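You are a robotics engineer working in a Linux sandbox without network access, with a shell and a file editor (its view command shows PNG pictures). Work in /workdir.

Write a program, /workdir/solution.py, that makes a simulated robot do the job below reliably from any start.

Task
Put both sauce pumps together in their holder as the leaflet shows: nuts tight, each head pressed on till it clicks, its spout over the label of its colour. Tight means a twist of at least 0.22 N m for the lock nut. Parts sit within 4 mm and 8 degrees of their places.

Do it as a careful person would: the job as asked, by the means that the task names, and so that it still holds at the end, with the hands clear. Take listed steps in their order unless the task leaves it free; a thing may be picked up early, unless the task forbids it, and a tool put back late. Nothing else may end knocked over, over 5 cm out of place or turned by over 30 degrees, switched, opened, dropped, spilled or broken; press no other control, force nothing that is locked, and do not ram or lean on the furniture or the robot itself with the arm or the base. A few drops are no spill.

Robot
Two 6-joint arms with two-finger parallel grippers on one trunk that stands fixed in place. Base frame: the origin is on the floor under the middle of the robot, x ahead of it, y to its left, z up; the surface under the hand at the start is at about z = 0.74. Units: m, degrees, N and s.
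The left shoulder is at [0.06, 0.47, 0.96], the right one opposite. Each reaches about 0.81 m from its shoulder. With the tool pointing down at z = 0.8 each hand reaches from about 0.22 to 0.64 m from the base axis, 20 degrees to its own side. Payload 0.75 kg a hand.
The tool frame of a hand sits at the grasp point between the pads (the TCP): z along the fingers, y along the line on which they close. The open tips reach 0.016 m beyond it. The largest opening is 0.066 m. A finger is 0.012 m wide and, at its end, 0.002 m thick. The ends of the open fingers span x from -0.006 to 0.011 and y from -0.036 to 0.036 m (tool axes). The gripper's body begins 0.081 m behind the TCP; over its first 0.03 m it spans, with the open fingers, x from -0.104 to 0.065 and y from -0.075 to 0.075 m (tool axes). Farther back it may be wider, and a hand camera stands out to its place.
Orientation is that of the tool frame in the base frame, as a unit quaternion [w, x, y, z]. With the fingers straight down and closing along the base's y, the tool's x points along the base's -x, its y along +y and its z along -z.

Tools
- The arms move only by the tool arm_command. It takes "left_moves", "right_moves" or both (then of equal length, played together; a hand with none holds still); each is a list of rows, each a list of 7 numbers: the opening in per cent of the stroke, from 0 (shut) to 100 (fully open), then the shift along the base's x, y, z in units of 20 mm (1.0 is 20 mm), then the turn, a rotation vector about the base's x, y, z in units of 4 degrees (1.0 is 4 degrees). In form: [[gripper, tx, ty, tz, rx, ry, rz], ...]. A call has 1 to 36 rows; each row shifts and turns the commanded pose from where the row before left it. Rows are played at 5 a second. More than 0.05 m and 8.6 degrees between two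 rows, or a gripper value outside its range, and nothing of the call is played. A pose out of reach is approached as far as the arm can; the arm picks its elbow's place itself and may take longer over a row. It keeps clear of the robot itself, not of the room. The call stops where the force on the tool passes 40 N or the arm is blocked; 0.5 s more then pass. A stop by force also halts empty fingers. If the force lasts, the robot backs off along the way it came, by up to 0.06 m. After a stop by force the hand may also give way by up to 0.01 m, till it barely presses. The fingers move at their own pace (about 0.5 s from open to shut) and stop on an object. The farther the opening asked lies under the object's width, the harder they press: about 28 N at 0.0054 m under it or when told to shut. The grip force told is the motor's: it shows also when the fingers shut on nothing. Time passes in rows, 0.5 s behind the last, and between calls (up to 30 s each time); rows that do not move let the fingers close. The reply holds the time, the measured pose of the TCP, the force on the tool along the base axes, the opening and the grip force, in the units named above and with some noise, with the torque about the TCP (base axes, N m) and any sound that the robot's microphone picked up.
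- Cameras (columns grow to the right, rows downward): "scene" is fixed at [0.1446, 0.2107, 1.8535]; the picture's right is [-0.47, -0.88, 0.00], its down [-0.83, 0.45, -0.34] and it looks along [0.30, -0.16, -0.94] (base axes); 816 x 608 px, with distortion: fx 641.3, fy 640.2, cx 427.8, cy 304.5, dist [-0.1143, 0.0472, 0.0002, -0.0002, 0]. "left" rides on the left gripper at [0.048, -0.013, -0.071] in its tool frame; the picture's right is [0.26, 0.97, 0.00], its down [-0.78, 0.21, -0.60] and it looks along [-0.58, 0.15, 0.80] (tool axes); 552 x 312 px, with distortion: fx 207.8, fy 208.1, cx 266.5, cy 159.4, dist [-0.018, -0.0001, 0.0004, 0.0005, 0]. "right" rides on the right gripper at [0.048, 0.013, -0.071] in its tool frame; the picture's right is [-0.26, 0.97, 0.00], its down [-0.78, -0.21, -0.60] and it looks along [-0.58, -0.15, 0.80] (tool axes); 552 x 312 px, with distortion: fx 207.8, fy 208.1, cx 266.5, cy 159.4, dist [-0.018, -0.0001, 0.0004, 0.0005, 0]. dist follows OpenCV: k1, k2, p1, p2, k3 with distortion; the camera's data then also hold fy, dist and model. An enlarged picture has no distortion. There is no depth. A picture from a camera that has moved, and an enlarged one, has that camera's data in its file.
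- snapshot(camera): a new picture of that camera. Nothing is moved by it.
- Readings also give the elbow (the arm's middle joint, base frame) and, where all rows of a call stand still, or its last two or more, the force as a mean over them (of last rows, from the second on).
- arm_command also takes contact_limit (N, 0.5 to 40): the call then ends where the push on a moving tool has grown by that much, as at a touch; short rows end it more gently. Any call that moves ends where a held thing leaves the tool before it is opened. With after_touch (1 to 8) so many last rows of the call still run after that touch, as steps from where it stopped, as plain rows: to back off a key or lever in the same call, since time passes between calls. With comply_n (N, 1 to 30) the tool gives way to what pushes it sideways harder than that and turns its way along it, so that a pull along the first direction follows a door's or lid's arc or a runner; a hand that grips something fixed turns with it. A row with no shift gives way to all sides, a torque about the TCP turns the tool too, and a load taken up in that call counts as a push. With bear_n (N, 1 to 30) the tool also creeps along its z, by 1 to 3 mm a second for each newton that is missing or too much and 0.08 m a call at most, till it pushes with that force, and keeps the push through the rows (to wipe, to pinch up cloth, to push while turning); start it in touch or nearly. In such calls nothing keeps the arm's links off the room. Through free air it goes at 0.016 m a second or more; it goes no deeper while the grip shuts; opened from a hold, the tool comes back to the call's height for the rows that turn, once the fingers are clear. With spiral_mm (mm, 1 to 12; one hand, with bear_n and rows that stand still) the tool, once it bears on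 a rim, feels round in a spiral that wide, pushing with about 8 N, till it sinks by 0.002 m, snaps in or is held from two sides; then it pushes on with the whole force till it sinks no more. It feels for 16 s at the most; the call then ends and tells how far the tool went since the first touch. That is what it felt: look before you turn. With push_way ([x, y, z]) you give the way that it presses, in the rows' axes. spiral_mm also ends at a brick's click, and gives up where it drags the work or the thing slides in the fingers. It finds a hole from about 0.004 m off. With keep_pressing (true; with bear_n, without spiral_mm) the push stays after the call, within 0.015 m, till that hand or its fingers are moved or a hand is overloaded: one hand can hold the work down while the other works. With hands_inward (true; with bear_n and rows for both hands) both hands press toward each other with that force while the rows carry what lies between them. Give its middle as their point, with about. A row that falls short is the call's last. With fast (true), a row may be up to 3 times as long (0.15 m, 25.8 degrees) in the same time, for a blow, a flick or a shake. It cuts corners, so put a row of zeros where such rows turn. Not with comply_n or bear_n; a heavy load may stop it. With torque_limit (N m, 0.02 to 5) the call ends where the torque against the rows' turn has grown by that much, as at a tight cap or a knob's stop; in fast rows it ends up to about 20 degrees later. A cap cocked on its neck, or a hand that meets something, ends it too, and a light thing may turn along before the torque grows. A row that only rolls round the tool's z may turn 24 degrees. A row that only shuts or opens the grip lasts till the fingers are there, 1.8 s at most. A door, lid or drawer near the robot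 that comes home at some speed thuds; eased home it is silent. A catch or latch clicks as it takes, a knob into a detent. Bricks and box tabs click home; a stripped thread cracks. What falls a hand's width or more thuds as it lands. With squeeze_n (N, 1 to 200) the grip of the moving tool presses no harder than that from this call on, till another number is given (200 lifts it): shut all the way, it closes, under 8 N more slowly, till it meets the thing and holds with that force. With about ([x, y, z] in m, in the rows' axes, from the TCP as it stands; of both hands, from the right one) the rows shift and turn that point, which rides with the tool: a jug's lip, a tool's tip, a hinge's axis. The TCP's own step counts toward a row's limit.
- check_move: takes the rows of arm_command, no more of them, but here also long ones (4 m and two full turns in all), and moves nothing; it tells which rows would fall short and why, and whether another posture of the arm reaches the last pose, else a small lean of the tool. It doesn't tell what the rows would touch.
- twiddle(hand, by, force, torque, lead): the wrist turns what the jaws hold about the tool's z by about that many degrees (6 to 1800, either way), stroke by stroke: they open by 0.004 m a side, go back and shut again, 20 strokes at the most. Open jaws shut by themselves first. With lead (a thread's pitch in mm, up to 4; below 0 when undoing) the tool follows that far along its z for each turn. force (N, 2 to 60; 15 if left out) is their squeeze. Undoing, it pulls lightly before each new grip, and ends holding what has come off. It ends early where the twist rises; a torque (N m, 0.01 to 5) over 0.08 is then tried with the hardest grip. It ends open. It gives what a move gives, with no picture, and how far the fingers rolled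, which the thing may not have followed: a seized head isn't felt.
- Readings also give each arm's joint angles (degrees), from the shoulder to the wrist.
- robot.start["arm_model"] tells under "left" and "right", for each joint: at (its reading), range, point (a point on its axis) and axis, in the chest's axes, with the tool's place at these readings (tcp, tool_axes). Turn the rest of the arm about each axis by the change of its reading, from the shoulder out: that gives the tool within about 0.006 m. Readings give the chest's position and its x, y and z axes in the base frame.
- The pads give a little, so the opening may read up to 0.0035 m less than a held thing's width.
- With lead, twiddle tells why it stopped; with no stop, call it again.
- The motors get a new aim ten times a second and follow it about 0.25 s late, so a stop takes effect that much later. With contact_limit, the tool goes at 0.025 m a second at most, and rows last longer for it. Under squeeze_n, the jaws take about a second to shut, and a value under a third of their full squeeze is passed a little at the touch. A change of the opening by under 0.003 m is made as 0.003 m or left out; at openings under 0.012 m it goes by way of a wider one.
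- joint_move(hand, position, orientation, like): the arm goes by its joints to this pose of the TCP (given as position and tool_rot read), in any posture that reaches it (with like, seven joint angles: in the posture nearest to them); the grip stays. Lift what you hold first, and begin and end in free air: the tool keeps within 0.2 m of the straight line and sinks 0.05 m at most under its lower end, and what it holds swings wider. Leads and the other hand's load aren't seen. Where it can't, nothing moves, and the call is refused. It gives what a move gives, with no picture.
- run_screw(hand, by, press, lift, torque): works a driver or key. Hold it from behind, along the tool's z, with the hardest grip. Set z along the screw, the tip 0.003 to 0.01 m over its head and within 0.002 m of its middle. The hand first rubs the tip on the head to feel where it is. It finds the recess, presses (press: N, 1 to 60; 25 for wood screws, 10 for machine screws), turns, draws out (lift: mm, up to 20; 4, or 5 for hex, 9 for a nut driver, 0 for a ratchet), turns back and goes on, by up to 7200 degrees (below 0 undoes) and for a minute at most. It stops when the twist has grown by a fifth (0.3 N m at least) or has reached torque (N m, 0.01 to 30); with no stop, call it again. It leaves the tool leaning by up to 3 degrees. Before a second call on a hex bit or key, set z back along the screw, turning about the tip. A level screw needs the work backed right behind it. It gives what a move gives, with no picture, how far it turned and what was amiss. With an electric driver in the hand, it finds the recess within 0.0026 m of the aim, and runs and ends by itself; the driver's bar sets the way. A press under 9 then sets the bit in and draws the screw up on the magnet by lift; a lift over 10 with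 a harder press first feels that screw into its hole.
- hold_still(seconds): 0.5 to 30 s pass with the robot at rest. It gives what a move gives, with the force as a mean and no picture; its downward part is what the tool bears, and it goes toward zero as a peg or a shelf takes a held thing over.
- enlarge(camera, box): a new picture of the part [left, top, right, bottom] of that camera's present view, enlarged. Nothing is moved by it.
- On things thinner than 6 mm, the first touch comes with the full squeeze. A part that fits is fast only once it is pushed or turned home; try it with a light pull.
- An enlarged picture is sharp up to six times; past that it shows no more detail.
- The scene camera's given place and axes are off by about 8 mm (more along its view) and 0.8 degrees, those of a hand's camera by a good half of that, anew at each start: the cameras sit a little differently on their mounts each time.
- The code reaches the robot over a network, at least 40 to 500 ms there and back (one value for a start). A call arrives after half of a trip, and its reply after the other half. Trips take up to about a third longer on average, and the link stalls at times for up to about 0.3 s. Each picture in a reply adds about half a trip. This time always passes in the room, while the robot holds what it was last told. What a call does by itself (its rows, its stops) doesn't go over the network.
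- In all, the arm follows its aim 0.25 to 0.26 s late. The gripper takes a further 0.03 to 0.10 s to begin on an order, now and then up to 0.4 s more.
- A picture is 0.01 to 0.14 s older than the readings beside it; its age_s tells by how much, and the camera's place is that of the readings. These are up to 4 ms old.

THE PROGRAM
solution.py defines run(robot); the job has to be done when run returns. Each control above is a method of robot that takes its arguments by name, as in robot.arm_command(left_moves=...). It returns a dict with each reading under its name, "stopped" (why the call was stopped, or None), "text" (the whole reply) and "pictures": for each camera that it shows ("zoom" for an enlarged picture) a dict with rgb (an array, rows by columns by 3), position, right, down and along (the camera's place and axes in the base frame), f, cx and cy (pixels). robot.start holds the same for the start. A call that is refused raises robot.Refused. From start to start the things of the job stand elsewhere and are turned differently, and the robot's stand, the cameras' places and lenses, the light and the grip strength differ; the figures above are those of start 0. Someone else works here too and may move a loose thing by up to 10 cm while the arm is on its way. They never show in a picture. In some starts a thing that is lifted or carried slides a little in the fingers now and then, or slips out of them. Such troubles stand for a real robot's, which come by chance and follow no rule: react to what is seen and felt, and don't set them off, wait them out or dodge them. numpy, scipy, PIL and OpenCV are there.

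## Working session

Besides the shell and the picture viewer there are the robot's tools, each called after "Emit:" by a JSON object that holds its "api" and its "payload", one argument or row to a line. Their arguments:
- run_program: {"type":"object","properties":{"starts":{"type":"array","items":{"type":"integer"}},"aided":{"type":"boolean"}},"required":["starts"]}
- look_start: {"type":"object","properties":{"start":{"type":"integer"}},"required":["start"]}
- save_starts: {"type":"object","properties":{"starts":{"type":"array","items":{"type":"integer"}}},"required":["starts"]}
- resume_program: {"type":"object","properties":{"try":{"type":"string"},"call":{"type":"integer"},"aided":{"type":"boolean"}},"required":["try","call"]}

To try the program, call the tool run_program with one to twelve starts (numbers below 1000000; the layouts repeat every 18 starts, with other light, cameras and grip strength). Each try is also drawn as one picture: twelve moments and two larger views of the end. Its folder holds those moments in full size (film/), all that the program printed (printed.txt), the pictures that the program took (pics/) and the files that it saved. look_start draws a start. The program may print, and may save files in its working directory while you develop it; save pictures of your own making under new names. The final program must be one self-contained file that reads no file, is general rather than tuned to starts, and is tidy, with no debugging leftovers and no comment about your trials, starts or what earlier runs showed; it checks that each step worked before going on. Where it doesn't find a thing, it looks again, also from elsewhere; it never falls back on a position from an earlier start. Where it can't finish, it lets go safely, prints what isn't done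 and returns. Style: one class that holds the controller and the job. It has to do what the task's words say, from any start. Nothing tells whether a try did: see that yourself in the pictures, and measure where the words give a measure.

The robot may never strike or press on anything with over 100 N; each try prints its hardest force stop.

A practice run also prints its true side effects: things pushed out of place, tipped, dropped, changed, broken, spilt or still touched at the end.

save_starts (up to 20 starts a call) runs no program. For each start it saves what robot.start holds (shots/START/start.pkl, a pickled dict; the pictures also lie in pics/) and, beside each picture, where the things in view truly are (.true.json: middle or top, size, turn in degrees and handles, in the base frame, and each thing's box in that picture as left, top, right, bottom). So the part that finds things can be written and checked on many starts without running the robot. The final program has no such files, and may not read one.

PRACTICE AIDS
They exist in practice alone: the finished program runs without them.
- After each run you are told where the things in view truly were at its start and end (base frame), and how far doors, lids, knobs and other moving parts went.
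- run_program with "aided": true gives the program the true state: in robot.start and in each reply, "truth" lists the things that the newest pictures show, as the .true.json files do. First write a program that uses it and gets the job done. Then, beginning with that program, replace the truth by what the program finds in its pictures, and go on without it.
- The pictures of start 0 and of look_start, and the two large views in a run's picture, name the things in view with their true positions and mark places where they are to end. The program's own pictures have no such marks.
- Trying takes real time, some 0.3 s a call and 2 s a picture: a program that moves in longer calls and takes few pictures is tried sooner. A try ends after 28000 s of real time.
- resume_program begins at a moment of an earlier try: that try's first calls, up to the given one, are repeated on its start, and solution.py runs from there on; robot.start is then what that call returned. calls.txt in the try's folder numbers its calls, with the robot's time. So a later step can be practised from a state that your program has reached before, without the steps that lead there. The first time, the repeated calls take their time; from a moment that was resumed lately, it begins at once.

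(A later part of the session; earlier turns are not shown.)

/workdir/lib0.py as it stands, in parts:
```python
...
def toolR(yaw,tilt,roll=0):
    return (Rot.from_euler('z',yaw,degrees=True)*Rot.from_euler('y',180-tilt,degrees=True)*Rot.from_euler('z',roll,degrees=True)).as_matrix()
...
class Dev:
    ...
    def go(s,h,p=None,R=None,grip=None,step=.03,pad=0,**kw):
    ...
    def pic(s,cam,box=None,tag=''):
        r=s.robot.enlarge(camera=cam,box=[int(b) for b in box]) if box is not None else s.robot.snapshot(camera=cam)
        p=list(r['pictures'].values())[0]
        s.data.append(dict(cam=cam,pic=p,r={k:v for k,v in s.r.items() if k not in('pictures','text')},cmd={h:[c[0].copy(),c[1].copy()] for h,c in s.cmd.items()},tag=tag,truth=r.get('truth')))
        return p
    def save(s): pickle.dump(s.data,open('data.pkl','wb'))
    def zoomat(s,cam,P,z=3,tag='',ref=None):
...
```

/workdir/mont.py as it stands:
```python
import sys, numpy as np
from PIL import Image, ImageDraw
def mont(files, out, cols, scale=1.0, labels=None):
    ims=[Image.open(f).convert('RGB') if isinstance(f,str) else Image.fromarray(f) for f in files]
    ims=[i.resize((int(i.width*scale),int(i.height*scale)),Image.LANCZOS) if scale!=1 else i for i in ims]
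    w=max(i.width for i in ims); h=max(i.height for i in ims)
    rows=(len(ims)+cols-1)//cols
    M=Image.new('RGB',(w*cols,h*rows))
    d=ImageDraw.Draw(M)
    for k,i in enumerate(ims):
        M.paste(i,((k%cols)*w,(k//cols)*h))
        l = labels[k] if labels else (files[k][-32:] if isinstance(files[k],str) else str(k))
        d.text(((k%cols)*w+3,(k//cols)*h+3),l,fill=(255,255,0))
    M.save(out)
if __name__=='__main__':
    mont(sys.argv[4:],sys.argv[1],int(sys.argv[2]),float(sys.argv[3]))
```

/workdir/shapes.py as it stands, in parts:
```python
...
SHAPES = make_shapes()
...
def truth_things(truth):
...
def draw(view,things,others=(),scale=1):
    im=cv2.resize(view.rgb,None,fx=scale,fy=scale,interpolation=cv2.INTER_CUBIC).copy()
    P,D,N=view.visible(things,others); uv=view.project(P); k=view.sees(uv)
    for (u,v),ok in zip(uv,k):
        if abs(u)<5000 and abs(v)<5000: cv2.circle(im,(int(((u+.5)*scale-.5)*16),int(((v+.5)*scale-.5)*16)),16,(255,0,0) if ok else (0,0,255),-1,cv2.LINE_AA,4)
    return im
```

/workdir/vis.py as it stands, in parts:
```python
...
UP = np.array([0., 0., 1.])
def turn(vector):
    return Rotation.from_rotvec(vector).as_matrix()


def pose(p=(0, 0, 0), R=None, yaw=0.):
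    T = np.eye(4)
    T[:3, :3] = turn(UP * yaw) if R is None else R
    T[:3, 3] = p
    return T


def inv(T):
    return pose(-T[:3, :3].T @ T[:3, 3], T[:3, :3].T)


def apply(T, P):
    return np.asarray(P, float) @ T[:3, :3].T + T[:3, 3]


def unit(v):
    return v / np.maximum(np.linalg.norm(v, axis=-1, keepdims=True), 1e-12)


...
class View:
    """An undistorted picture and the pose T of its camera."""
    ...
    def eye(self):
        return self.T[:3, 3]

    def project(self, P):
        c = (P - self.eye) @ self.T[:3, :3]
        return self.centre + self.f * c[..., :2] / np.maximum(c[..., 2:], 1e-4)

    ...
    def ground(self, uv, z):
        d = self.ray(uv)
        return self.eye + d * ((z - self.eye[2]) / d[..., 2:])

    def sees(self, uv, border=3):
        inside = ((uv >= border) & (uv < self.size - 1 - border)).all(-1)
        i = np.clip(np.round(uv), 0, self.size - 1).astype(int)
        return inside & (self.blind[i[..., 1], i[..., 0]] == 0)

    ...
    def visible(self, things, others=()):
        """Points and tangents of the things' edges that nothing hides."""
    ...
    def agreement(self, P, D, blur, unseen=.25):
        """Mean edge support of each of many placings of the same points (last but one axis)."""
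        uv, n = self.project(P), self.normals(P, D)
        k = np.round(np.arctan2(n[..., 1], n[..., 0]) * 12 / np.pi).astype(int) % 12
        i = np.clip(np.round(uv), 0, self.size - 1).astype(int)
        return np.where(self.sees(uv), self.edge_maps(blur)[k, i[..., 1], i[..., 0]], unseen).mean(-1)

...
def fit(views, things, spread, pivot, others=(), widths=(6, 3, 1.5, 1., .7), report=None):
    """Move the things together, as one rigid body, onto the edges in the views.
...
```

```bash
cd /workdir; ls -la runs/007_start0 | head; cat > cal1.py <<'EOF'
import pickle,sys,time
from shapes import *
from mont import mont
np.set_printoptions(precision=2,suppress=True,linewidth=200)
run=sys.argv[1]
D=pickle.load(open(f'runs/{run}/data.pkl','rb'))
st=D[-1]['start']; D=D[:-1]
TT=truth_things(st['truth']); things=[(SHAPES[n],T) for n,T in TT]
def darkmask(v):
    g=cv2.GaussianBlur(v.rgb,(0,0),1).max(2)
    m=(g<62).astype(np.uint8)
    n,lab,stats,_=cv2.connectedComponentsWithStats(cv2.morphologyEx(m,cv2.MORPH_OPEN,np.ones((3,3))))
    keep=[i for i in range(1,n) if stats[i,4]>2500]
    return cv2.dilate(np.isin(lab,keep).astype(np.uint8),np.ones((7,7)))
def locate(v,guess=np.eye(4),span=7):
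    T0=v.T.copy(); v.T=T0@guess
    P,Dd,N=v.visible(things); k=v.sees(v.project(P),-40); P,Dd=P[k][::2],Dd[k][::2]
    g=np.radians(np.arange(-span,span+.1,1)); W=np.array(np.meshgrid(g,g,g[::2])).reshape(3,-1).T
    R=Rotation.from_rotvec(W@v.T[:3,:3].T).as_matrix(); piv=v.eye+v.T[:3,2]*.08
    s=v.agreement((P-piv)@R.transpose(0,2,1)+piv,Dd@R.transpose(0,2,1),3)
    best=None
    for i in np.argsort(-s)[:4]:
        M0=pose(piv-R[i]@piv,R[i]); Tk=v.T.copy(); v.T=inv(M0)@Tk
        for it in range(2):
            M,sc,n,C=fit([v],things,[.01]*3+[.05]*3,v.eye); v.T=inv(M)@v.T
        if best is None or sc>best[0]: best=(sc,n,v.T.copy(),C)
        v.T=Tk
    v.T=best[2]
    return best,T0
out=[];ims=[];last={}
for i,d in enumerate(D):
    if d['tag'] not in('pose','again'): continue
    v=View(d['pic']); v.blind=darkmask(v)
    (sc,n,T,C),T0=locate(v,last.get(d['cam'],np.eye(4)),7 if d['cam'] not in last else 5)
    E=inv(T0)@T
    if sc>.6: last[d['cam']]=E
    out.append(dict(i=i,cam=d['cam'],T=T,T0=T0,sc=sc,C=C,r=d['r'],tag=d['tag'],cmd=d['cmd']))
    if len(out)%18==1: ims.append(draw(v,things))
    if len(out)%4==1: print(i,d['cam'],d['tag'],'%.2f'%sc,n,'dp',(T[:3,3]-T0[:3,3])*1000,'rot',Rotation.from_matrix(T[:3,:3]@T0[:3,:3].T).as_rotvec(degrees=True),'sd',np.sqrt(np.diag(C))[:3]*1000)
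pickle.dump(out,open(f'runs/{run}/cams.pkl','wb'))
mont(ims[:9],'v/a.png',3)
EOF
time python3 cal1.py 007_start0
```

```text
total 92760
drwxr-xr-x 4 agent agent     4096 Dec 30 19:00 .
drwxr-xr-x 8 agent agent     4096 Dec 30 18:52 ..
-rw-r--r-- 1 agent agent     8661 Jan  1  1970 calls.txt
-rw-r--r-- 1 agent agent 93562228 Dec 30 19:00 data.pkl
drwxr-xr-x 2 agent agent     4096 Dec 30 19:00 film
-rw-r--r-- 1 agent agent  1333053 Jan  1  1970 film.png
-rw-r--r-- 1 agent agent    31241 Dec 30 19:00 log.txt
drwxr-xr-x 2 agent agent    12288 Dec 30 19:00 pics
-rw-r--r-- 1 agent agent        0 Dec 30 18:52 printed.txt
13 right pose 0.70 403 dp [ 6.02  2.47 -6.2 ] rot [-3.46 -1.19  0.96] sd [1.17 0.65 0.48]
17 right pose 0.82 487 dp [ 4.17  6.61 -4.21] rot [-4.05 -2.09  0.81] sd [1.23 0.66 0.68]
21 right again 0.82 467 dp [ 5.35  6.72 -5.86] rot [-3.89 -0.71  0.6 ] sd [1.19 0.55 0.62]
25 right pose 0.80 480 dp [ 1.28  8.56 -2.3 ] rot [-4.55 -1.9   0.62] sd [1.48 0.67 0.79]
29 right pose 0.81 655 dp [ 2.74 -2.41 -9.1 ] rot [-3.46 -1.65  0.42] sd [2.39 1.69 1.23]
33 right again 0.82 615 dp [ 4.47  1.03 -7.7 ] rot [-3.37 -2.04  0.09] sd [1.42 1.12 1.08]
37 right pose 0.77 580 dp [ 2.2   1.29 -5.94] rot [-3.93 -1.2   0.59] sd [2.04 1.43 0.87]
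41 right pose 0.70 528 dp [ 4.32  1.9  -6.74] rot [-3.4  -1.93  0.53] sd [0.89 0.62 0.63]
45 right again 0.77 444 dp [ 3.27  2.73 -4.62] rot [-3.84 -0.73  0.23] sd [1.05 0.92 0.53]
49 right pose 0.75 662 dp [ 7.49 -0.16 -5.6 ] rot [-3.22 -0.91  1.52] sd [1.3  0.89 1.22]
53 right pose 0.70 601 dp [-1.1   1.25 -7.76] rot [-3.15 -2.62 -0.48] sd [1.32 0.82 0.59]
57 right again 0.82 385 dp [ 2.78 -1.85 -8.17] rot [-3.63 -0.89  1.33] sd [1.63 0.97 0.79]
61 right pose 0.81 500 dp [ 7.13 -2.66 -6.6 ] rot [-3.03 -2.06  0.8 ] sd [1.99 2.16 1.78]
65 right pose 0.80 523 dp [ 7.8   5.48 -4.84] rot [-3.3  -0.25  2.6 ] sd [1.34 0.8  0.8 ]
69 right again 0.71 460 dp [ 2.    2.41 -5.98] rot [-3.89 -1.19  0.31] sd [1.2  0.74 0.55]
73 right pose 0.70 419 dp [ 3.24  3.48 -6.04] rot [-3.93 -1.24  0.21] sd [1.24 0.74 0.4 ]
77 right pose 0.76 553 dp [ 7.47  6.47 -4.56] rot [-3.25  0.21  2.68] sd [1.52 0.76 0.76]
81 right again 0.74 783 dp [ 4.2   4.85 -3.92] rot [-4.23 -0.43  0.36] sd [1.62 0.73 0.87]
95 left pose 0.87 601 dp [-11.94   4.26   6.27] rot [ 2.46 -3.45  0.18] sd [2.08 0.78 1.08]
99 left pose 0.81 675 dp [-6.82 -0.15  5.44] rot [ 1.47 -2.87 -0.69] sd [1.16 0.85 0.7 ]
103 left again 0.82 304 dp [-9.12 -4.33  5.68] rot [ 1.85 -2.46 -0.8 ] sd [0.86 0.99 0.64]
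107 left pose 0.93 529 dp [-9.34  2.35  3.23] rot [ 0.71 -2.61 -0.89] sd [1.1  0.92 1.18]
111 left pose 0.86 409 dp [-9.5   2.43  3.48] rot [ 1.15 -2.86 -0.84] sd [0.82 0.58 0.62]
115 left again 0.79 599 dp [-10.72   4.25   3.2 ] rot [ 1.47 -3.86 -0.46] sd [1.66 0.79 1.06]
119 left pose 0.80 298 dp [-8.59 -4.74  4.99] rot [ 1.28 -2.05 -1.4 ] sd [0.96 1.15 0.65]
123 left pose 0.91 383 dp [-8.44  3.24  3.79] rot [ 1.64 -2.28 -0.9 ] sd [0.92 0.64 0.84]
127 left again 0.86 777 dp [-9.96 -4.11  4.79] rot [ 0.96 -3.13  0.05] sd [0.99 0.72 0.49]
131 left pose 0.88 507 dp [-9.71  4.19  1.64] rot [ 1.06 -2.69 -0.88] sd [0.86 0.69 0.92]
135 left pose 0.83 540 dp [-8.19  2.87  4.38] rot [ 1.02 -3.14 -0.67] sd [1.   0.58 0.79]
139 left again 0.87 771 dp [-7.96  5.15  1.24] rot [ 0.51 -2.9  -0.72] sd [1.32 0.98 1.44]
143 left pose 0.87 554 dp [-8.1  -3.17  5.18] rot [ 1.37 -2.72  0.09] sd [1.53 1.06 0.59]
147 left pose 0.83 637 dp [-9.87  3.28  6.4 ] rot [ 2.21 -3.48 -0.46] sd [1.51 0.62 0.67]
151 left again 0.82 313 dp [-10.73  -4.29   4.5 ] rot [ 2.55 -2.88 -0.6 ] sd [1.33 1.35 0.46]
155 left pose 0.87 600 dp [-10.     1.43   2.23] rot [ 0.55 -2.82 -0.85] sd [1.05 0.88 1.1 ]
159 left pose 0.78 890 dp [-8.62 -2.32  4.77] rot [ 1.32 -3.13 -0.19] sd [1.49 1.04 0.71]
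163 left again 0.76 739 dp [-5.34 -0.55  5.75] rot [ 1.71 -2.5  -0.41] sd [2.19 1.35 1.08]
real	1m45.363s
user	1m43.223s
sys	0m2.121s
```

View /workdir/v/a.png

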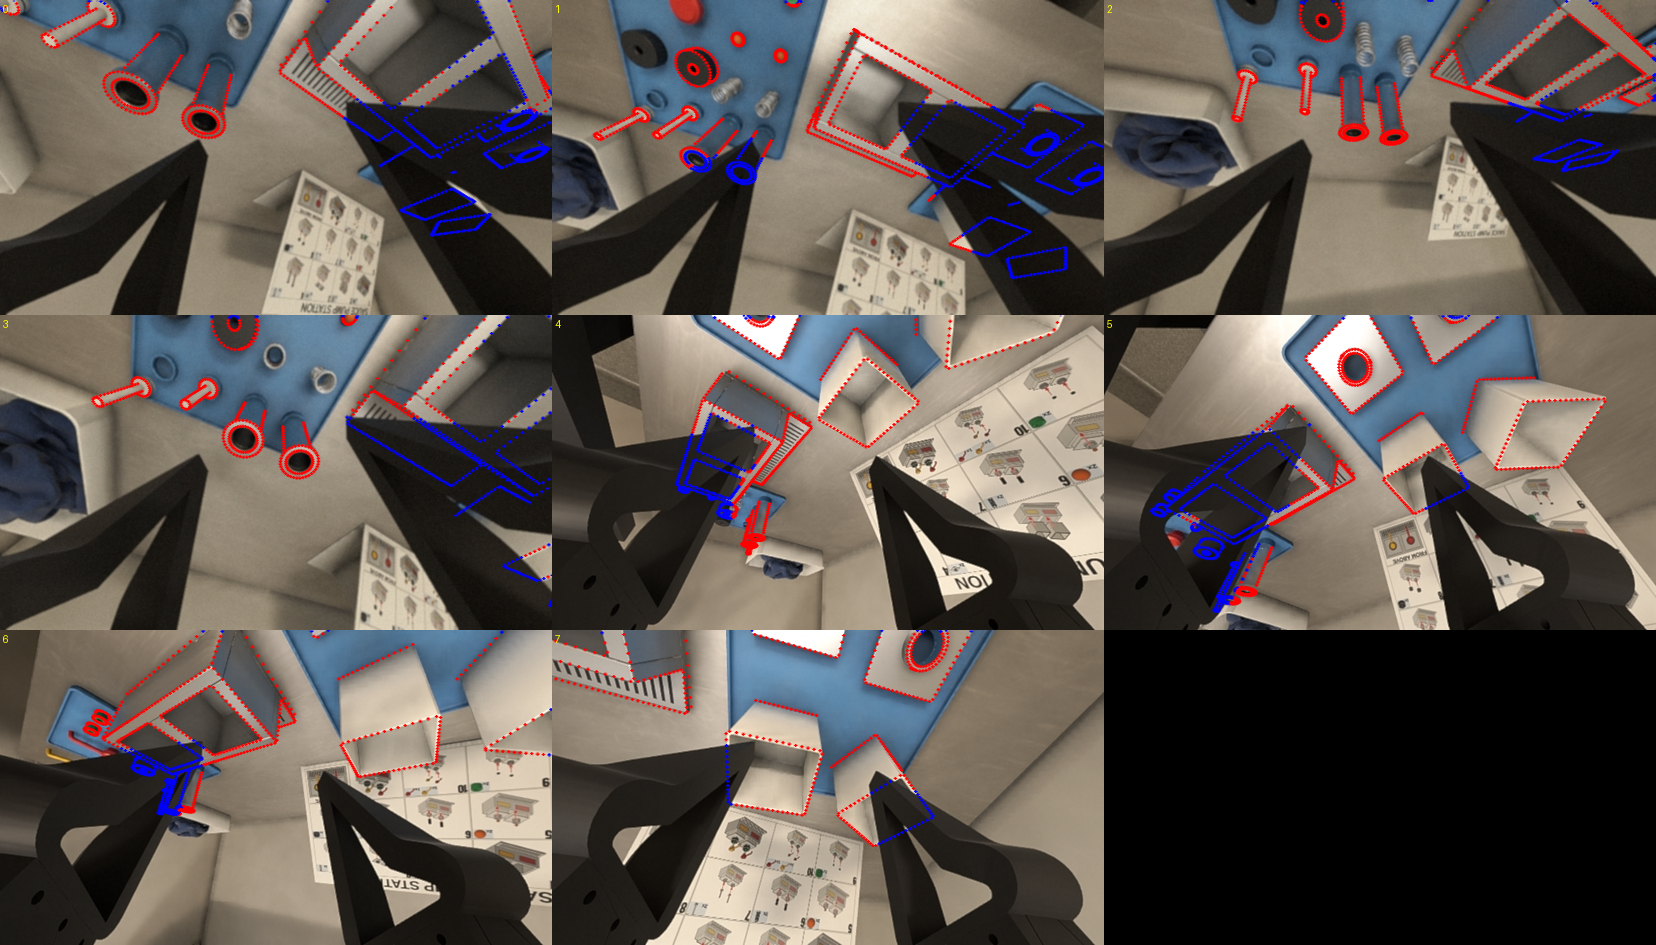

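```bash
cd /workdir; (python3 cal1.py 007_start7 > /tmp/c7.txt &) ; cat > kin.py <<'EOF'
from vis import *
from scipy.optimize import least_squares
J6=[0,1,3,4,5,6]
class Kin:
    def __init__(s,st,h):
        m=st['arm_model'][h]; c=np.array(st['chest position'])
        s.q0=np.radians(np.array(m['at'])[J6]); s.pt=np.array(m['point'])[J6]+c; s.ax=unit(np.array(m['axis'])[J6])
        s.T0=pose(np.array(m['tcp'])+c,Rotation.from_matrix(np.array(m['tool_axes']).T).as_matrix())
    def fk(s,q,full=False):
        M=np.eye(4); P=[];A=[]
        for i in range(6):
            P.append(apply(M,s.pt[i])); A.append(M[:3,:3]@s.ax[i])
            R=turn(s.ax[i]*(q[i]-s.q0[i])); M=M@pose(s.pt[i]-R@s.pt[i],R)
        return (M@s.T0,np.array(P),np.array(A)) if full else M@s.T0
    def ik(s,T,q):
        q=q.copy()
        for _ in range(8):
            F,P,A=s.fk(q,True); J=np.c_[np.cross(A,F[:3,3]-P),A].T
            q+=np.linalg.solve(J.T@J+1e-7*np.eye(6),J.T@diff(T,F))
        return q
def diff(T,F): return np.r_[T[:3,3]-F[:3,3],Rotation.from_matrix(T[:3,:3]@F[:3,:3].T).as_rotvec()]
def readT(r,h):
    q=r[h+'_tool_rot']; return pose(r[h+'_position'],Rotation.from_quat([q[1],q[2],q[3],q[0]]).as_matrix())
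EOF
cat > cal2.py <<'EOF'
import pickle,sys
from kin import *
np.set_printoptions(precision=2,suppress=True,linewidth=200)
run=sys.argv[1]
out=pickle.load(open(f'runs/{run}/cams.pkl','rb')); st=pickle.load(open(f"shots/{run.split('start')[1]}/start.pkl",'rb'))
for h in ('right','left'):
    K=Kin(st,h); O=[o for o in out if o['cam']==h and o['sc']>.62]
    X=inv(readT(st,h))@View(st['pictures'][h]).T
    for o in O:
        o['q']=np.radians(np.array(o['r'][h+'_joint angles'])[J6]); o['chk']=diff(K.fk(o['q']),readT(o['r'],h))
        o['q']=K.ik(o['T0']@inv(X),o['q'])
        F,P,A=K.fk(o['q'],True)
        ms=[((P[1]+P[2])/2,.8,2),((P[2]+P[4])/2,.7,4),(F[:3,3]-F[:3,2]*.11,.9,6)]
        o['tau']=np.array([sum(A[j]@np.cross(c-P[j],-UP*9.81*m) for c,m,n in ms if j<n) for j in range(6)])
    print(h,len(O),'fk-vs-read rms',np.std([o['chk'] for o in O],0)*1000)
    def model(x,o,mode):
        dq=x[:6]+(x[12:18]*o['tau']*.01 if mode>0 else 0)+(x[18:24]*np.tanh(o['tau']/.05) if mode>1 else 0)
        return K.fk(o['q']+dq)@X@pose(x[6:9],turn(x[9:12]))
    for mode in (0,1,2):
        def res(x): return np.concatenate([diff(o['T'],model(x,o,mode))/[.001,.001,.001,.003,.003,.003] for o in O]+[x[:6]/.05,x[6:9]/.006,x[9:12]/.008,x[12:18]/5,x[18:]/.02])
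        x=least_squares(res,np.zeros(24),loss='soft_l1').x
        E=np.array([diff(o['T'],model(x,o,mode)) for o in O])
        print(' mode',mode,'off',np.degrees(x[:6]),'cam',x[6:9]*1000,np.degrees(x[9:12]),'k',np.degrees(x[12:18]*.01),'b',np.degrees(x[18:]))
        print('    mad mm',np.median(abs(E[:,:3]),0)*1480,'deg',np.degrees(np.median(abs(E[:,3:]),0))*1.48)
    print(' per-pose joint errors (deg), tau')
    for o in O[:int(sys.argv[2])]:
        qt=K.ik(o['T']@inv(X@pose(x[6:9],turn(x[9:12]))),o['q']); print('  ',o['i'],o['tag'][0],np.degrees(o['q']).round(),np.degrees(qt-o['q']),o['tau'][1:5])
EOF
python3 cal2.py 007_start0 28
```

```text
right 72 fk-vs-read rms [0.25 0.29 0.33 0.96 1.19 1.02]
 mode 0 off [ 1.46  0.19 -0.84 -3.76  1.43  1.15] cam [-2.37 -1.05 10.93] [ 0.39 -0.18 -0.08] k [0. 0. 0. 0. 0. 0.] b [0. 0. 0. 0. 0. 0.]
    mad mm [1.37 1.19 1.28] deg [0.18 0.3  0.06]
 mode 1 off [ 1.46  0.75 -0.82 -3.79  1.47  1.16] cam [-2.26 -0.87 11.07] [ 0.33 -0.12 -0.04] k [ 0.   -0.08 -0.01  1.47  0.59 -0.01] b [0. 0. 0. 0. 0. 0.]
    mad mm [1.42 1.08 0.88] deg [0.19 0.28 0.07]
 mode 2 off [ 1.46  0.64 -0.75 -3.78  1.47  1.16] cam [-2.23 -0.81 11.1 ] [ 0.31 -0.11 -0.03] k [ 0.   -0.08  0.01  0.76  0.7  -0.01] b [ 0.    0.1  -0.12  0.11 -0.03 -0.04]
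    mad mm [1.36 1.07 0.88] deg [0.18 0.29 0.07]
 per-pose joint errors (deg), tau
   13 p [37. 17. 84.  2. 65. -6.] [ 1.3   0.12 -0.54 -3.71  1.29  1.01] [ 6.63  3.81 -0.03  0.19]
   14 p [ 41.  37.  42.   1. 101. -26.] [ 1.83  1.   -2.66 -4.53  2.72  1.16] [ 8.08  3.61 -0.01 -0.01]
   15 p [28. 29. 53.  1. 99. -4.] [ 1.51  0.4  -1.42 -3.78  1.93  1.14] [ 7.46  3.62 -0.01 -0.02]
   16 p [ 30.  30.  57.   1.  93. -37.] [ 1.57  0.36 -1.37 -4.03  1.94  1.17] [ 7.64  3.67 -0.01 -0.01]
   17 p [ 47.  26.  69.   5.  72. -17.] [ 1.61  0.63 -1.74 -4.44  2.35  1.25] [ 7.45  3.84 -0.06  0.17]
   18 p [ 38.  31.  59.   9.  78. -35.] [ 1.89  0.58 -2.29 -4.95  2.67  1.48] [ 7.89  3.84 -0.13  0.16]
   19 a [ 38.  33.  58.   9.  78. -35.] [ 1.11  1.09 -2.24 -3.54  2.59  0.93] [ 8.01  3.82 -0.13  0.14]
   20 a [ 38.  31.  60.   9.  78. -35.] [ 1.84  0.63 -2.34 -4.87  2.73  1.38] [ 7.88  3.84 -0.12  0.16]
   21 a [ 38.  33.  59.   9.  78. -35.] [ 1.04  1.14 -2.3  -3.43  2.67  0.82] [ 7.98  3.82 -0.12  0.14]
   22 a [ 38.  31.  60.   9.  78. -35.] [ 1.83  0.63 -2.37 -4.85  2.79  1.39] [ 7.86  3.84 -0.13  0.16]
   23 a [ 38.  31.  60.   9.  78. -35.] [ 1.91  0.71 -2.67 -5.01  3.03  1.47] [ 7.88  3.84 -0.13  0.16]
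   24 a [ 38.  31.  59.   9.  78. -35.] [ 1.97  0.59 -2.4  -5.08  2.79  1.47] [ 7.9   3.84 -0.12  0.15]
   25 p [ 36.  28.  62.   9.  79. -34.] [ 1.95  0.14 -1.28 -4.86  1.93  1.54] [ 7.64  3.83 -0.12  0.15]
   26 p [ 22.  27.  75.   1.  78. -33.] [ 1.15 -0.21 -0.24 -3.54  0.98  0.76] [ 7.3   3.59 -0.01 -0.01]
   27 p [ 49.  35.  44.   1. 101. -13.] [ 1.64  1.34 -3.06 -4.22  3.01  1.09] [ 7.95  3.61 -0.01 -0.01]
   28 p [ 44.  -1. 103.   0.  48.   0.] [ 1.2   0.54 -0.92 -3.56  1.52  0.89] [ 5.07  3.98 -0.    0.39]
   29 p [38.  3. 94. -0. 83. 40.] [ 1.91  0.11 -0.53 -3.93  1.09  1.84] [ 5.08  3.65  0.   -0.  ]
   30 p [50. 20. 68.  0. 92. 16.] [ 1.41  0.47 -1.15 -3.72  1.67  1.13] [ 6.81  3.67 -0.01 -0.  ]
   31 a [50. 22. 67.  0. 92. 16.] [ 1.26  0.65 -1.51 -3.6   1.96  0.92] [ 6.95  3.66 -0.   -0.02]
   32 a [50. 20. 68.  0. 92. 16.] [ 1.37  0.59 -1.32 -3.72  1.74  1.07] [ 6.82  3.67 -0.   -0.  ]
   33 a [50. 22. 67.  0. 92. 17.] [ 1.4   0.56 -1.3  -3.75  1.76  1.13] [ 6.95  3.66 -0.   -0.02]
   34 a [50. 20. 68.  0. 92. 16.] [ 1.39  0.64 -1.4  -3.74  1.8   1.1 ] [ 6.83  3.67 -0.   -0.  ]
   35 a [50. 21. 68.  0. 92. 17.] [ 1.38  0.57 -1.3  -3.73  1.74  1.11] [ 6.83  3.67 -0.   -0.  ]
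   36 a [50. 21. 68.  0. 92. 16.] [ 1.4   0.58 -1.34 -3.74  1.78  1.11] [ 6.84  3.67 -0.   -0.  ]
   37 p [ 27.   8.  90.   1.  83. -12.] [ 1.81 -0.47  0.04 -3.94  0.91  1.72] [ 5.63  3.62 -0.01 -0.01]
   38 p [ 60.   5. 109. -12.  38.  23.] [ 0.76  0.47 -1.15 -2.59  1.89 -0.26] [5.39 3.76 0.09 0.37]
   39 p [ 35.  20.  73.   1.  88. -31.] [ 1.59  0.24 -0.85 -3.94  1.52  1.35] [ 6.75  3.67 -0.01 -0.01]
   40 p [48.  1. 99. -4. 67. 16.] [ 1.38  0.15 -0.59 -3.73  1.33  1.14] [5.06 3.81 0.05 0.18]
left 72 fk-vs-read rms [0.22 0.26 0.27 1.07 1.18 1.11]
 mode 0 off [ 1.13 -0.97  1.03 -2.61 -1.72  0.86] cam [-1.12 -1.59 -7.95] [0.05 0.57 0.29] k [0. 0. 0. 0. 0. 0.] b [0. 0. 0. 0. 0. 0.]
    mad mm [1.6  0.8  1.14] deg [0.18 0.26 0.14]
 mode 1 off [ 1.13 -1.22  2.07 -2.64 -1.68  0.88] cam [-1.26 -1.8  -7.68] [0.08 0.55 0.29] k [ 0.    0.03 -0.28 -0.01  0.07  0.01] b [0. 0. 0. 0. 0. 0.]
    mad mm [1.5  0.77 1.18] deg [0.2  0.3  0.13]
 mode 2 off [ 1.13 -1.05  1.74 -2.66 -1.71  0.87] cam [-1.22 -1.81 -7.76] [0.1  0.56 0.29] k [-0.    0.03 -0.25  0.94 -0.32  0.02] b [ 0.   -0.16  0.24 -0.15  0.11  0.05]
    mad mm [1.47 0.76 1.18] deg [0.17 0.28 0.13]
 per-pose joint errors (deg), tau
   95 p [ 19.   9.  87.  13.  77. -56.] [ 1.56 -2.26  2.4  -3.14 -2.59  1.36] [ 5.84  3.76 -0.18  0.09]
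   96 p [ 43.  25.  64.   1.  92. -43.] [ 1.21 -0.59  0.44 -2.68 -1.46  1.06] [ 7.18  3.66 -0.02 -0.02]
   97 p [ 45.  10. 103.   3.  54.  -6.] [ 0.95 -1.06  1.08 -2.22 -1.75  0.46] [ 5.77  3.58 -0.03  0.19]
   98 p [ 30.  39.  54.   2.  88. -33.] [ 0.81  0.81 -1.91 -2.29  0.63  0.18] [ 8.27  3.66 -0.02 -0.01]
   99 p [42. 10. 92.  1. 79.  9.] [ 1.03 -0.62  0.37 -2.55 -1.21  0.77] [ 5.74  3.59 -0.01 -0.01]
   100 p [30. 28. 74.  1. 78. 35.] [ 1.12 -1.6   1.82 -2.62 -2.15  0.88] [ 7.41  3.6  -0.01  0.  ]
   101 a [30. 30. 73.  1. 78. 35.] [ 1.14 -1.66  1.94 -2.65 -2.27  0.89] [ 7.49  3.57 -0.01 -0.02]
   102 a [30. 28. 74.  1. 78. 35.] [ 1.11 -1.46  1.72 -2.6  -2.01  0.78] [ 7.38  3.6  -0.01  0.  ]
   103 a [30. 28. 74.  1. 78. 35.] [ 1.07 -1.31  1.52 -2.6  -1.91  0.72] [ 7.37  3.6  -0.01  0.  ]
   104 a [30. 29. 74.  1. 78. 35.] [ 1.03 -1.42  1.67 -2.45 -2.    0.59] [ 7.47  3.57 -0.01 -0.02]
   105 a [30. 29. 74.  1. 78. 35.] [ 1.16 -1.69  1.96 -2.64 -2.28  0.92] [ 7.46  3.57 -0.01 -0.01]
   106 a [30. 29. 74.  1. 78. 35.] [ 1.07 -1.42  1.63 -2.53 -1.97  0.68] [ 7.46  3.57 -0.01 -0.01]
   107 p [ 45. -17. 125.  -3.  43.   7.] [ 1.3  -0.98  0.59 -2.64 -1.16  1.06] [3.29 3.89 0.02 0.39]
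   108 p [ 44.  37.  51.   5.  78. -13.] [ 1.21 -0.82  0.73 -2.97 -1.44  1.06] [ 8.32  3.87 -0.06  0.19]
   109 p [43. 22. 84.  1. 75. 26.] [ 1.09 -1.11  1.19 -2.54 -1.73  0.71] [ 6.81  3.53 -0.01 -0.01]
   110 p [ 26.  28.  68.   1.  85. -33.] [ 1.67 -1.17  1.2  -3.32 -1.53  1.5 ] [ 7.43  3.64 -0.02 -0.01]
   111 p [ 39.   9. 100.   2.  57.  -4.] [ 1.07 -1.09  1.31 -2.5  -1.93  0.82] [ 5.74  3.66 -0.02  0.19]
   112 p [ 32.   7.  94.   1.  80. -21.] [ 1.18 -1.99  2.51 -2.72 -3.01  1.05] [ 5.48  3.58 -0.02 -0.02]
   113 a [ 32.   7.  94.   1.  81. -21.] [ 1.2  -2.06  2.59 -2.76 -3.07  1.12] [ 5.5   3.59 -0.02 -0.02]
   114 a [ 32.   6.  94.   1.  80. -21.] [ 1.1  -2.    2.51 -2.69 -2.99  1.  ] [ 5.39  3.61 -0.02 -0.01]
   115 a [ 32.   6.  94.   1.  80. -21.] [ 1.21 -1.99  2.54 -2.74 -3.06  1.14] [ 5.39  3.61 -0.02 -0.01]
   116 a [ 32.   7.  94.   1.  81. -21.] [ 1.15 -1.93  2.36 -2.72 -2.88  1.06] [ 5.5   3.59 -0.02 -0.02]
   117 a [ 32.   7.  94.   1.  81. -21.] [ 1.18 -2.01  2.52 -2.72 -3.01  1.09] [ 5.48  3.59 -0.02 -0.02]
   118 a [ 32.   7.  94.   1.  80. -21.] [ 1.13 -1.89  2.31 -2.68 -2.84  1.02] [ 5.47  3.6  -0.02 -0.02]
   119 p [ 37.  14.  96. -12.  59.  49.] [ 1.01 -0.78  0.67 -2.4  -1.23  0.46] [6.17 3.6  0.13 0.14]
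   120 p [ 66.   2. 106. -21.  49.  44.] [ 1.36 -0.74  0.65 -2.87 -1.5   1.14] [5.16 3.82 0.2  0.28]
   121 p [30.  2. 93.  1. 85. 29.] [ 0.57 -0.02 -0.58 -2.29 -0.43  0.18] [ 5.03  3.67 -0.01  0.01]
   122 p [47. 18. 84.  1. 78. 12.] [ 1.05 -0.79  0.77 -2.55 -1.59  0.79] [ 6.54  3.59 -0.01 -0.01]
```

```bash
cd /workdir; sleep 60; cat > cal3.py <<'EOF'
import pickle,sys
from kin import *
from shapes import *
np.set_printoptions(precision=2,suppress=True,linewidth=200)
run=sys.argv[1]
D=pickle.load(open(f'runs/{run}/data.pkl','rb')); st=D[-1]['start']
out=pickle.load(open(f'runs/{run}/cams.pkl','rb'))
# backlash: registration of repeated pictures
for h in ('right','left'):
    O=[o for o in out if o['cam']==h]
    for k,o in enumerate(O):
        if o['tag']=='pose': ref=o; continue
        if k>40: break
        va,vb=View(D[ref['i']]['pic']),View(D[o['i']]['pic'])
        ga,gb=[cv2.cvtColor(v.rgb,cv2.COLOR_RGB2GRAY) for v in (va,vb)]
        m=cv2.erode((cv2.GaussianBlur(ga,(0,0),1)>60).astype(np.uint8),np.ones((21,21))); m[170:]=0
        pa=cv2.goodFeaturesToTrack(ga,150,.02,6,mask=m)
        va.T=ref['T']; P=va.ground(pa[:,0],.78)
        vb.T=o['T0']@inv(ref['T0'])@ref['T']
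        vb.T=ref['T']@inv(ref['T0'])@o['T0']
        pred=vb.project(P).astype('f4')
        pb,ok,_=cv2.calcOpticalFlowPyrLK(ga,gb,pa,pred[:,None].copy(),winSize=(11,11),maxLevel=1,flags=cv2.OPTFLOW_USE_INITIAL_FLOW)
        e=(pb[:,0]-pred)[ok[:,0]>0]
        print(h,o['i'],'move px',np.median(pb[:,0]-pa[:,0],0),'unexplained px',np.median(e,0),'=deg',np.degrees(np.median(e,0)/va.f))
EOF
python3 cal3.py 007_start0 | head -30; tail -3 /tmp/c7.txt
```

```text
right 19 move px [-0.97  4.29] unexplained px [-0.57 -0.04] =deg [-0.17 -0.01]
right 20 move px [-1.21 -0.25] unexplained px [0.07 0.07] =deg [0.02 0.02]
right 21 move px [0.19 5.79] unexplained px [-0.63 -0.  ] =deg [-0.18 -0.  ]
right 22 move px [-2.35 -0.3 ] unexplained px [0.   0.18] =deg [0.   0.05]
right 23 move px [-2.08 -1.74] unexplained px [-0.24  0.12] =deg [-0.07  0.04]
right 24 move px [-0.7  -0.08] unexplained px [0.01 0.08] =deg [0.   0.02]
right 31 move px [-2.34  0.62] unexplained px [-0.46 -0.2 ] =deg [-0.13 -0.06]
right 32 move px [-0.92 -0.77] unexplained px [-0.09 -0.28] =deg [-0.03 -0.08]
right 33 move px [-2.86  1.68] unexplained px [-0.56 -0.19] =deg [-0.16 -0.05]
right 34 move px [-1.98 -0.92] unexplained px [-0.06 -0.3 ] =deg [-0.02 -0.09]
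right 35 move px [-1.92 -0.77] unexplained px [-0.23 -0.38] =deg [-0.07 -0.11]
right 36 move px [-2.21 -1.22] unexplained px [-0.22 -0.38] =deg [-0.06 -0.11]
right 43 move px [-0.62  2.13] unexplained px [-0.33 -0.3 ] =deg [-0.09 -0.09]
right 44 move px [-0.2  -0.86] unexplained px [ 0.07 -0.16] =deg [ 0.02 -0.05]
right 45 move px [0.18 1.67] unexplained px [-0.72 -0.29] =deg [-0.21 -0.08]
right 46 move px [-0.35 -1.02] unexplained px [ 0.11 -0.17] =deg [ 0.03 -0.05]
right 47 move px [ 0.21 -2.8 ] unexplained px [-0.14 -0.17] =deg [-0.04 -0.05]
right 48 move px [-0.07 -3.36] unexplained px [-0.1  -0.21] =deg [-0.03 -0.06]
left 101 move px [-3.55  5.25] unexplained px [0.65 0.6 ] =deg [0.19 0.17]
left 102 move px [-1.08  1.35] unexplained px [-0.01  0.06] =deg [-0.    0.02]
left 103 move px [-0.45  1.1 ] unexplained px [-0.03 -0.51] =deg [-0.01 -0.15]
left 104 move px [-3.2   6.49] unexplained px [0.66 0.45] =deg [0.19 0.13]
left 105 move px [-3.19  6.44] unexplained px [0.71 0.71] =deg [0.2  0.21]
left 106 move px [-3.1   5.37] unexplained px [0.69 0.5 ] =deg [0.2  0.14]
left 113 move px [-1.19 -2.28] unexplained px [-0.41 -0.41] =deg [-0.12 -0.12]
left 114 move px [-1.61 -4.38] unexplained px [-0.59  0.04] =deg [-0.17  0.01]
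left 115 move px [-2.47 -5.28] unexplained px [-0.8  -0.22] =deg [-0.23 -0.06]
left 116 move px [-0.91 -2.49] unexplained px [-0.43 -0.6 ] =deg [-0.13 -0.17]
left 117 move px [-1.6  -3.15] unexplained px [-0.37 -0.39] =deg [-0.11 -0.11]
left 118 move px [-1.   -3.15] unexplained px [-0.37 -0.25] =deg [-0.11 -0.07]
```

```bash
cd /workdir
python3 cal2.py 007_start7 0
cat > job.py <<'EOF'
def run(robot):
    d=Dev(robot)
    d.go('left',[.40,.10,1.0],toolR(-45,30)); 
    for yaw,tilt,g in ((45,0,100),(45,0,40),(90,0,40),(135,0,40),(0,0,40),(-45,0,40)):
        d.go('right',[.44,-.02,.97],toolR(yaw,20*0+tilt),grip=g,pad=3) if False else None
    d.go('right',[.36,-.08,.96],toolR(45,0))
    d.go('left',[.36,.06,.98],toolR(-90,35))
    for yaw,g in ((0,100),(0,40),(45,40),(90,40),(135,40),(-45,40),(-90,40)):
        d.go('right',[.36,-.09,.93],toolR(yaw,0),grip=g,pad=3)
        d.pic('left',[0,0,552,312]); d.zoomat('left',[.36,-.09,.955],2.2)
    d.save()
EOF
cat lib0.py job.py > solution.py
python3 - <<'EOF'
import pickle
from mont import mont
D=pickle.load(open('runs/007_start0/data.pkl','rb'))
I=[d for d in D if d.get('tag')=='fingerz']
print([d['r'][d['cam']+'_grip_width'] for d in I])
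mont([I[k]['pic']['rgb'] for k in (0,1,2,5,6,7)],'v/a.png',3)
EOF
```

```text
right 72 fk-vs-read rms [0.22 0.25 0.28 1.02 1.14 1.  ]
 mode 0 off [-0.06 -0.17 -0.29  0.19  1.   -1.86] cam [-1.39  3.3   0.05] [ 0.02  0.05 -0.  ] k [0. 0. 0. 0. 0. 0.] b [0. 0. 0. 0. 0. 0.]
    mad mm [1.59 0.92 0.7 ] deg [0.15 0.27 0.1 ]
 mode 1 off [-0.05 -0.09  0.37  0.14  1.02 -1.83] cam [-1.42  2.98  0.38] [0.02 0.09 0.03] k [-0.   -0.01 -0.2   0.3   0.91  0.  ] b [0. 0. 0. 0. 0. 0.]
    mad mm [1.66 0.91 0.79] deg [0.19 0.29 0.12]
 mode 2 off [-0.06 -0.05  0.55  0.14  1.01 -1.85] cam [-1.25  3.05  0.32] [0.04 0.1  0.03] k [-0.   -0.02 -0.27 -0.26 -0.17  0.  ] b [-0.   -0.01  0.09  0.11  0.28  0.  ]
    mad mm [1.52 0.9  0.76] deg [0.16 0.28 0.1 ]
 per-pose joint errors (deg), tau
left 72 fk-vs-read rms [0.18 0.24 0.3  1.03 1.04 1.17]
 mode 0 off [-0.56 -0.26  0.64  2.01 -1.06 -0.34] cam [ 1.2   1.92 -0.02] [0.17 0.09 0.07] k [0. 0. 0. 0. 0. 0.] b [0. 0. 0. 0. 0. 0.]
    mad mm [1.45 1.05 1.24] deg [0.13 0.24 0.1 ]
 mode 1 off [-0.56 -0.51  3.78  1.99 -1.1  -0.32] cam [ 1.19  1.99 -0.03] [0.2  0.07 0.05] k [-0.    0.03 -0.84 -0.12  0.34  0.07] b [0. 0. 0. 0. 0. 0.]
    mad mm [1.4  1.09 0.69] deg [0.13 0.25 0.09]
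 mode 2 off [-0.56 -0.44  3.34  1.93 -1.15 -0.34] cam [ 1.18  1.94 -0.2 ] [0.24 0.08 0.06] k [-0.    0.03 -0.82  2.04  0.16  0.05] b [-0.   -0.07  0.37 -0.35  0.03  0.17]
    mad mm [1.38 1.05 0.69] deg [0.13 0.24 0.09]
 per-pose joint errors (deg), tau
[0.066, 0.0399, 0.0201, 0.0, 0.066, 0.066, 0.0399, 0.0201, 0.0, 0.0657]
```

Emit:
{"api": "run_program", "payload": {
  "starts": [0],
  "aided": true
}}

```text
start 0: the program ran to its end; ended at 36 s after 24 calls; force stops 0; side effects: none; picture: runs/008_start0/film.png
truly, at the start (base frame, m): sauce pump holder middle [0.422, 0.013, 0.787], turned 85.0 degrees; square sauce jar middle [0.562, 0.402, 0.8], turned 143.0 degrees; jar cover middle [0.388, 0.397, 0.76], turned -92.0 degrees; pump barrel middle [0.535, -0.191, 0.808], turned -90.0 degrees; pump plunger middle [0.535, -0.326, 0.795], turned -90.0 degrees; return spring middle [0.46, -0.191, 0.775], turned -90.0 degrees; valve ball middle [0.39, -0.191, 0.753], turned -90.0 degrees; portion collar middle [0.315, -0.191, 0.752], turned -90.0 degrees; square sauce jar middle [0.533, 0.255, 0.8], turned -92.0 degrees; jar cover middle [0.368, 0.261, 0.76], turned 179.0 degrees; pump barrel middle [0.535, -0.256, 0.808], turned -90.0 degrees; pump plunger middle [0.572, -0.416, 0.795], turned -75.0 degrees; return spring middle [0.46, -0.256, 0.775], turned -90.0 degrees; valve ball middle [0.39, -0.256, 0.753], turned -90.0 degrees; portion collar middle [0.315, -0.256, 0.752], turned -90.0 degrees; lock nut middle [0.45, -0.313, 0.757], turned -90.0 degrees
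truly, at the end (base frame, m): sauce pump holder middle [0.422, 0.013, 0.787], turned 85.0 degrees; square sauce jar middle [0.562, 0.402, 0.8], turned 143.0 degrees; jar cover middle [0.388, 0.397, 0.76], turned -92.0 degrees; pump barrel middle [0.535, -0.191, 0.808], turned -90.0 degrees; pump plunger middle [0.535, -0.326, 0.795], turned -90.0 degrees; return spring middle [0.46, -0.191, 0.775], turned -90.0 degrees; valve ball middle [0.39, -0.191, 0.753], turned -90.0 degrees; portion collar middle [0.315, -0.191, 0.752], turned -90.0 degrees; square sauce jar middle [0.533, 0.255, 0.8], turned -92.0 degrees; jar cover middle [0.368, 0.261, 0.76], turned 179.0 degrees; pump barrel middle [0.535, -0.256, 0.808], turned -90.0 degrees; pump plunger middle [0.572, -0.416, 0.795], turned -75.0 degrees; return spring middle [0.46, -0.256, 0.775], turned -90.0 degrees; valve ball middle [0.39, -0.256, 0.753], turned -90.0 degrees; portion collar middle [0.315, -0.256, 0.752], turned -90.0 degrees; lock nut middle [0.45, -0.313, 0.757], turned -90.0 degrees
```

```bash
cd /workdir; R=$(ls -d runs/* | tail -1); python3 - <<EOF
import pickle, numpy as np
from mont import mont
D=pickle.load(open('$R/data.pkl','rb'))
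I=[(255*(d['pic']['rgb']/255.)**.6).astype('u1') for d in D]
D=pickle.load(open('runs/007_start0/data.pkl','rb'))
F=[(255*(d['pic']['rgb']/255.)**.6).astype('u1') for d in D if d.get('tag')=='fingerz']
mont([I[k] for k in (0,1,3,5,7,13)]+[F[k] for k in (0,1,2,5,6,7)],'v/a.png',3)
EOF
```

```text
(no output)
```

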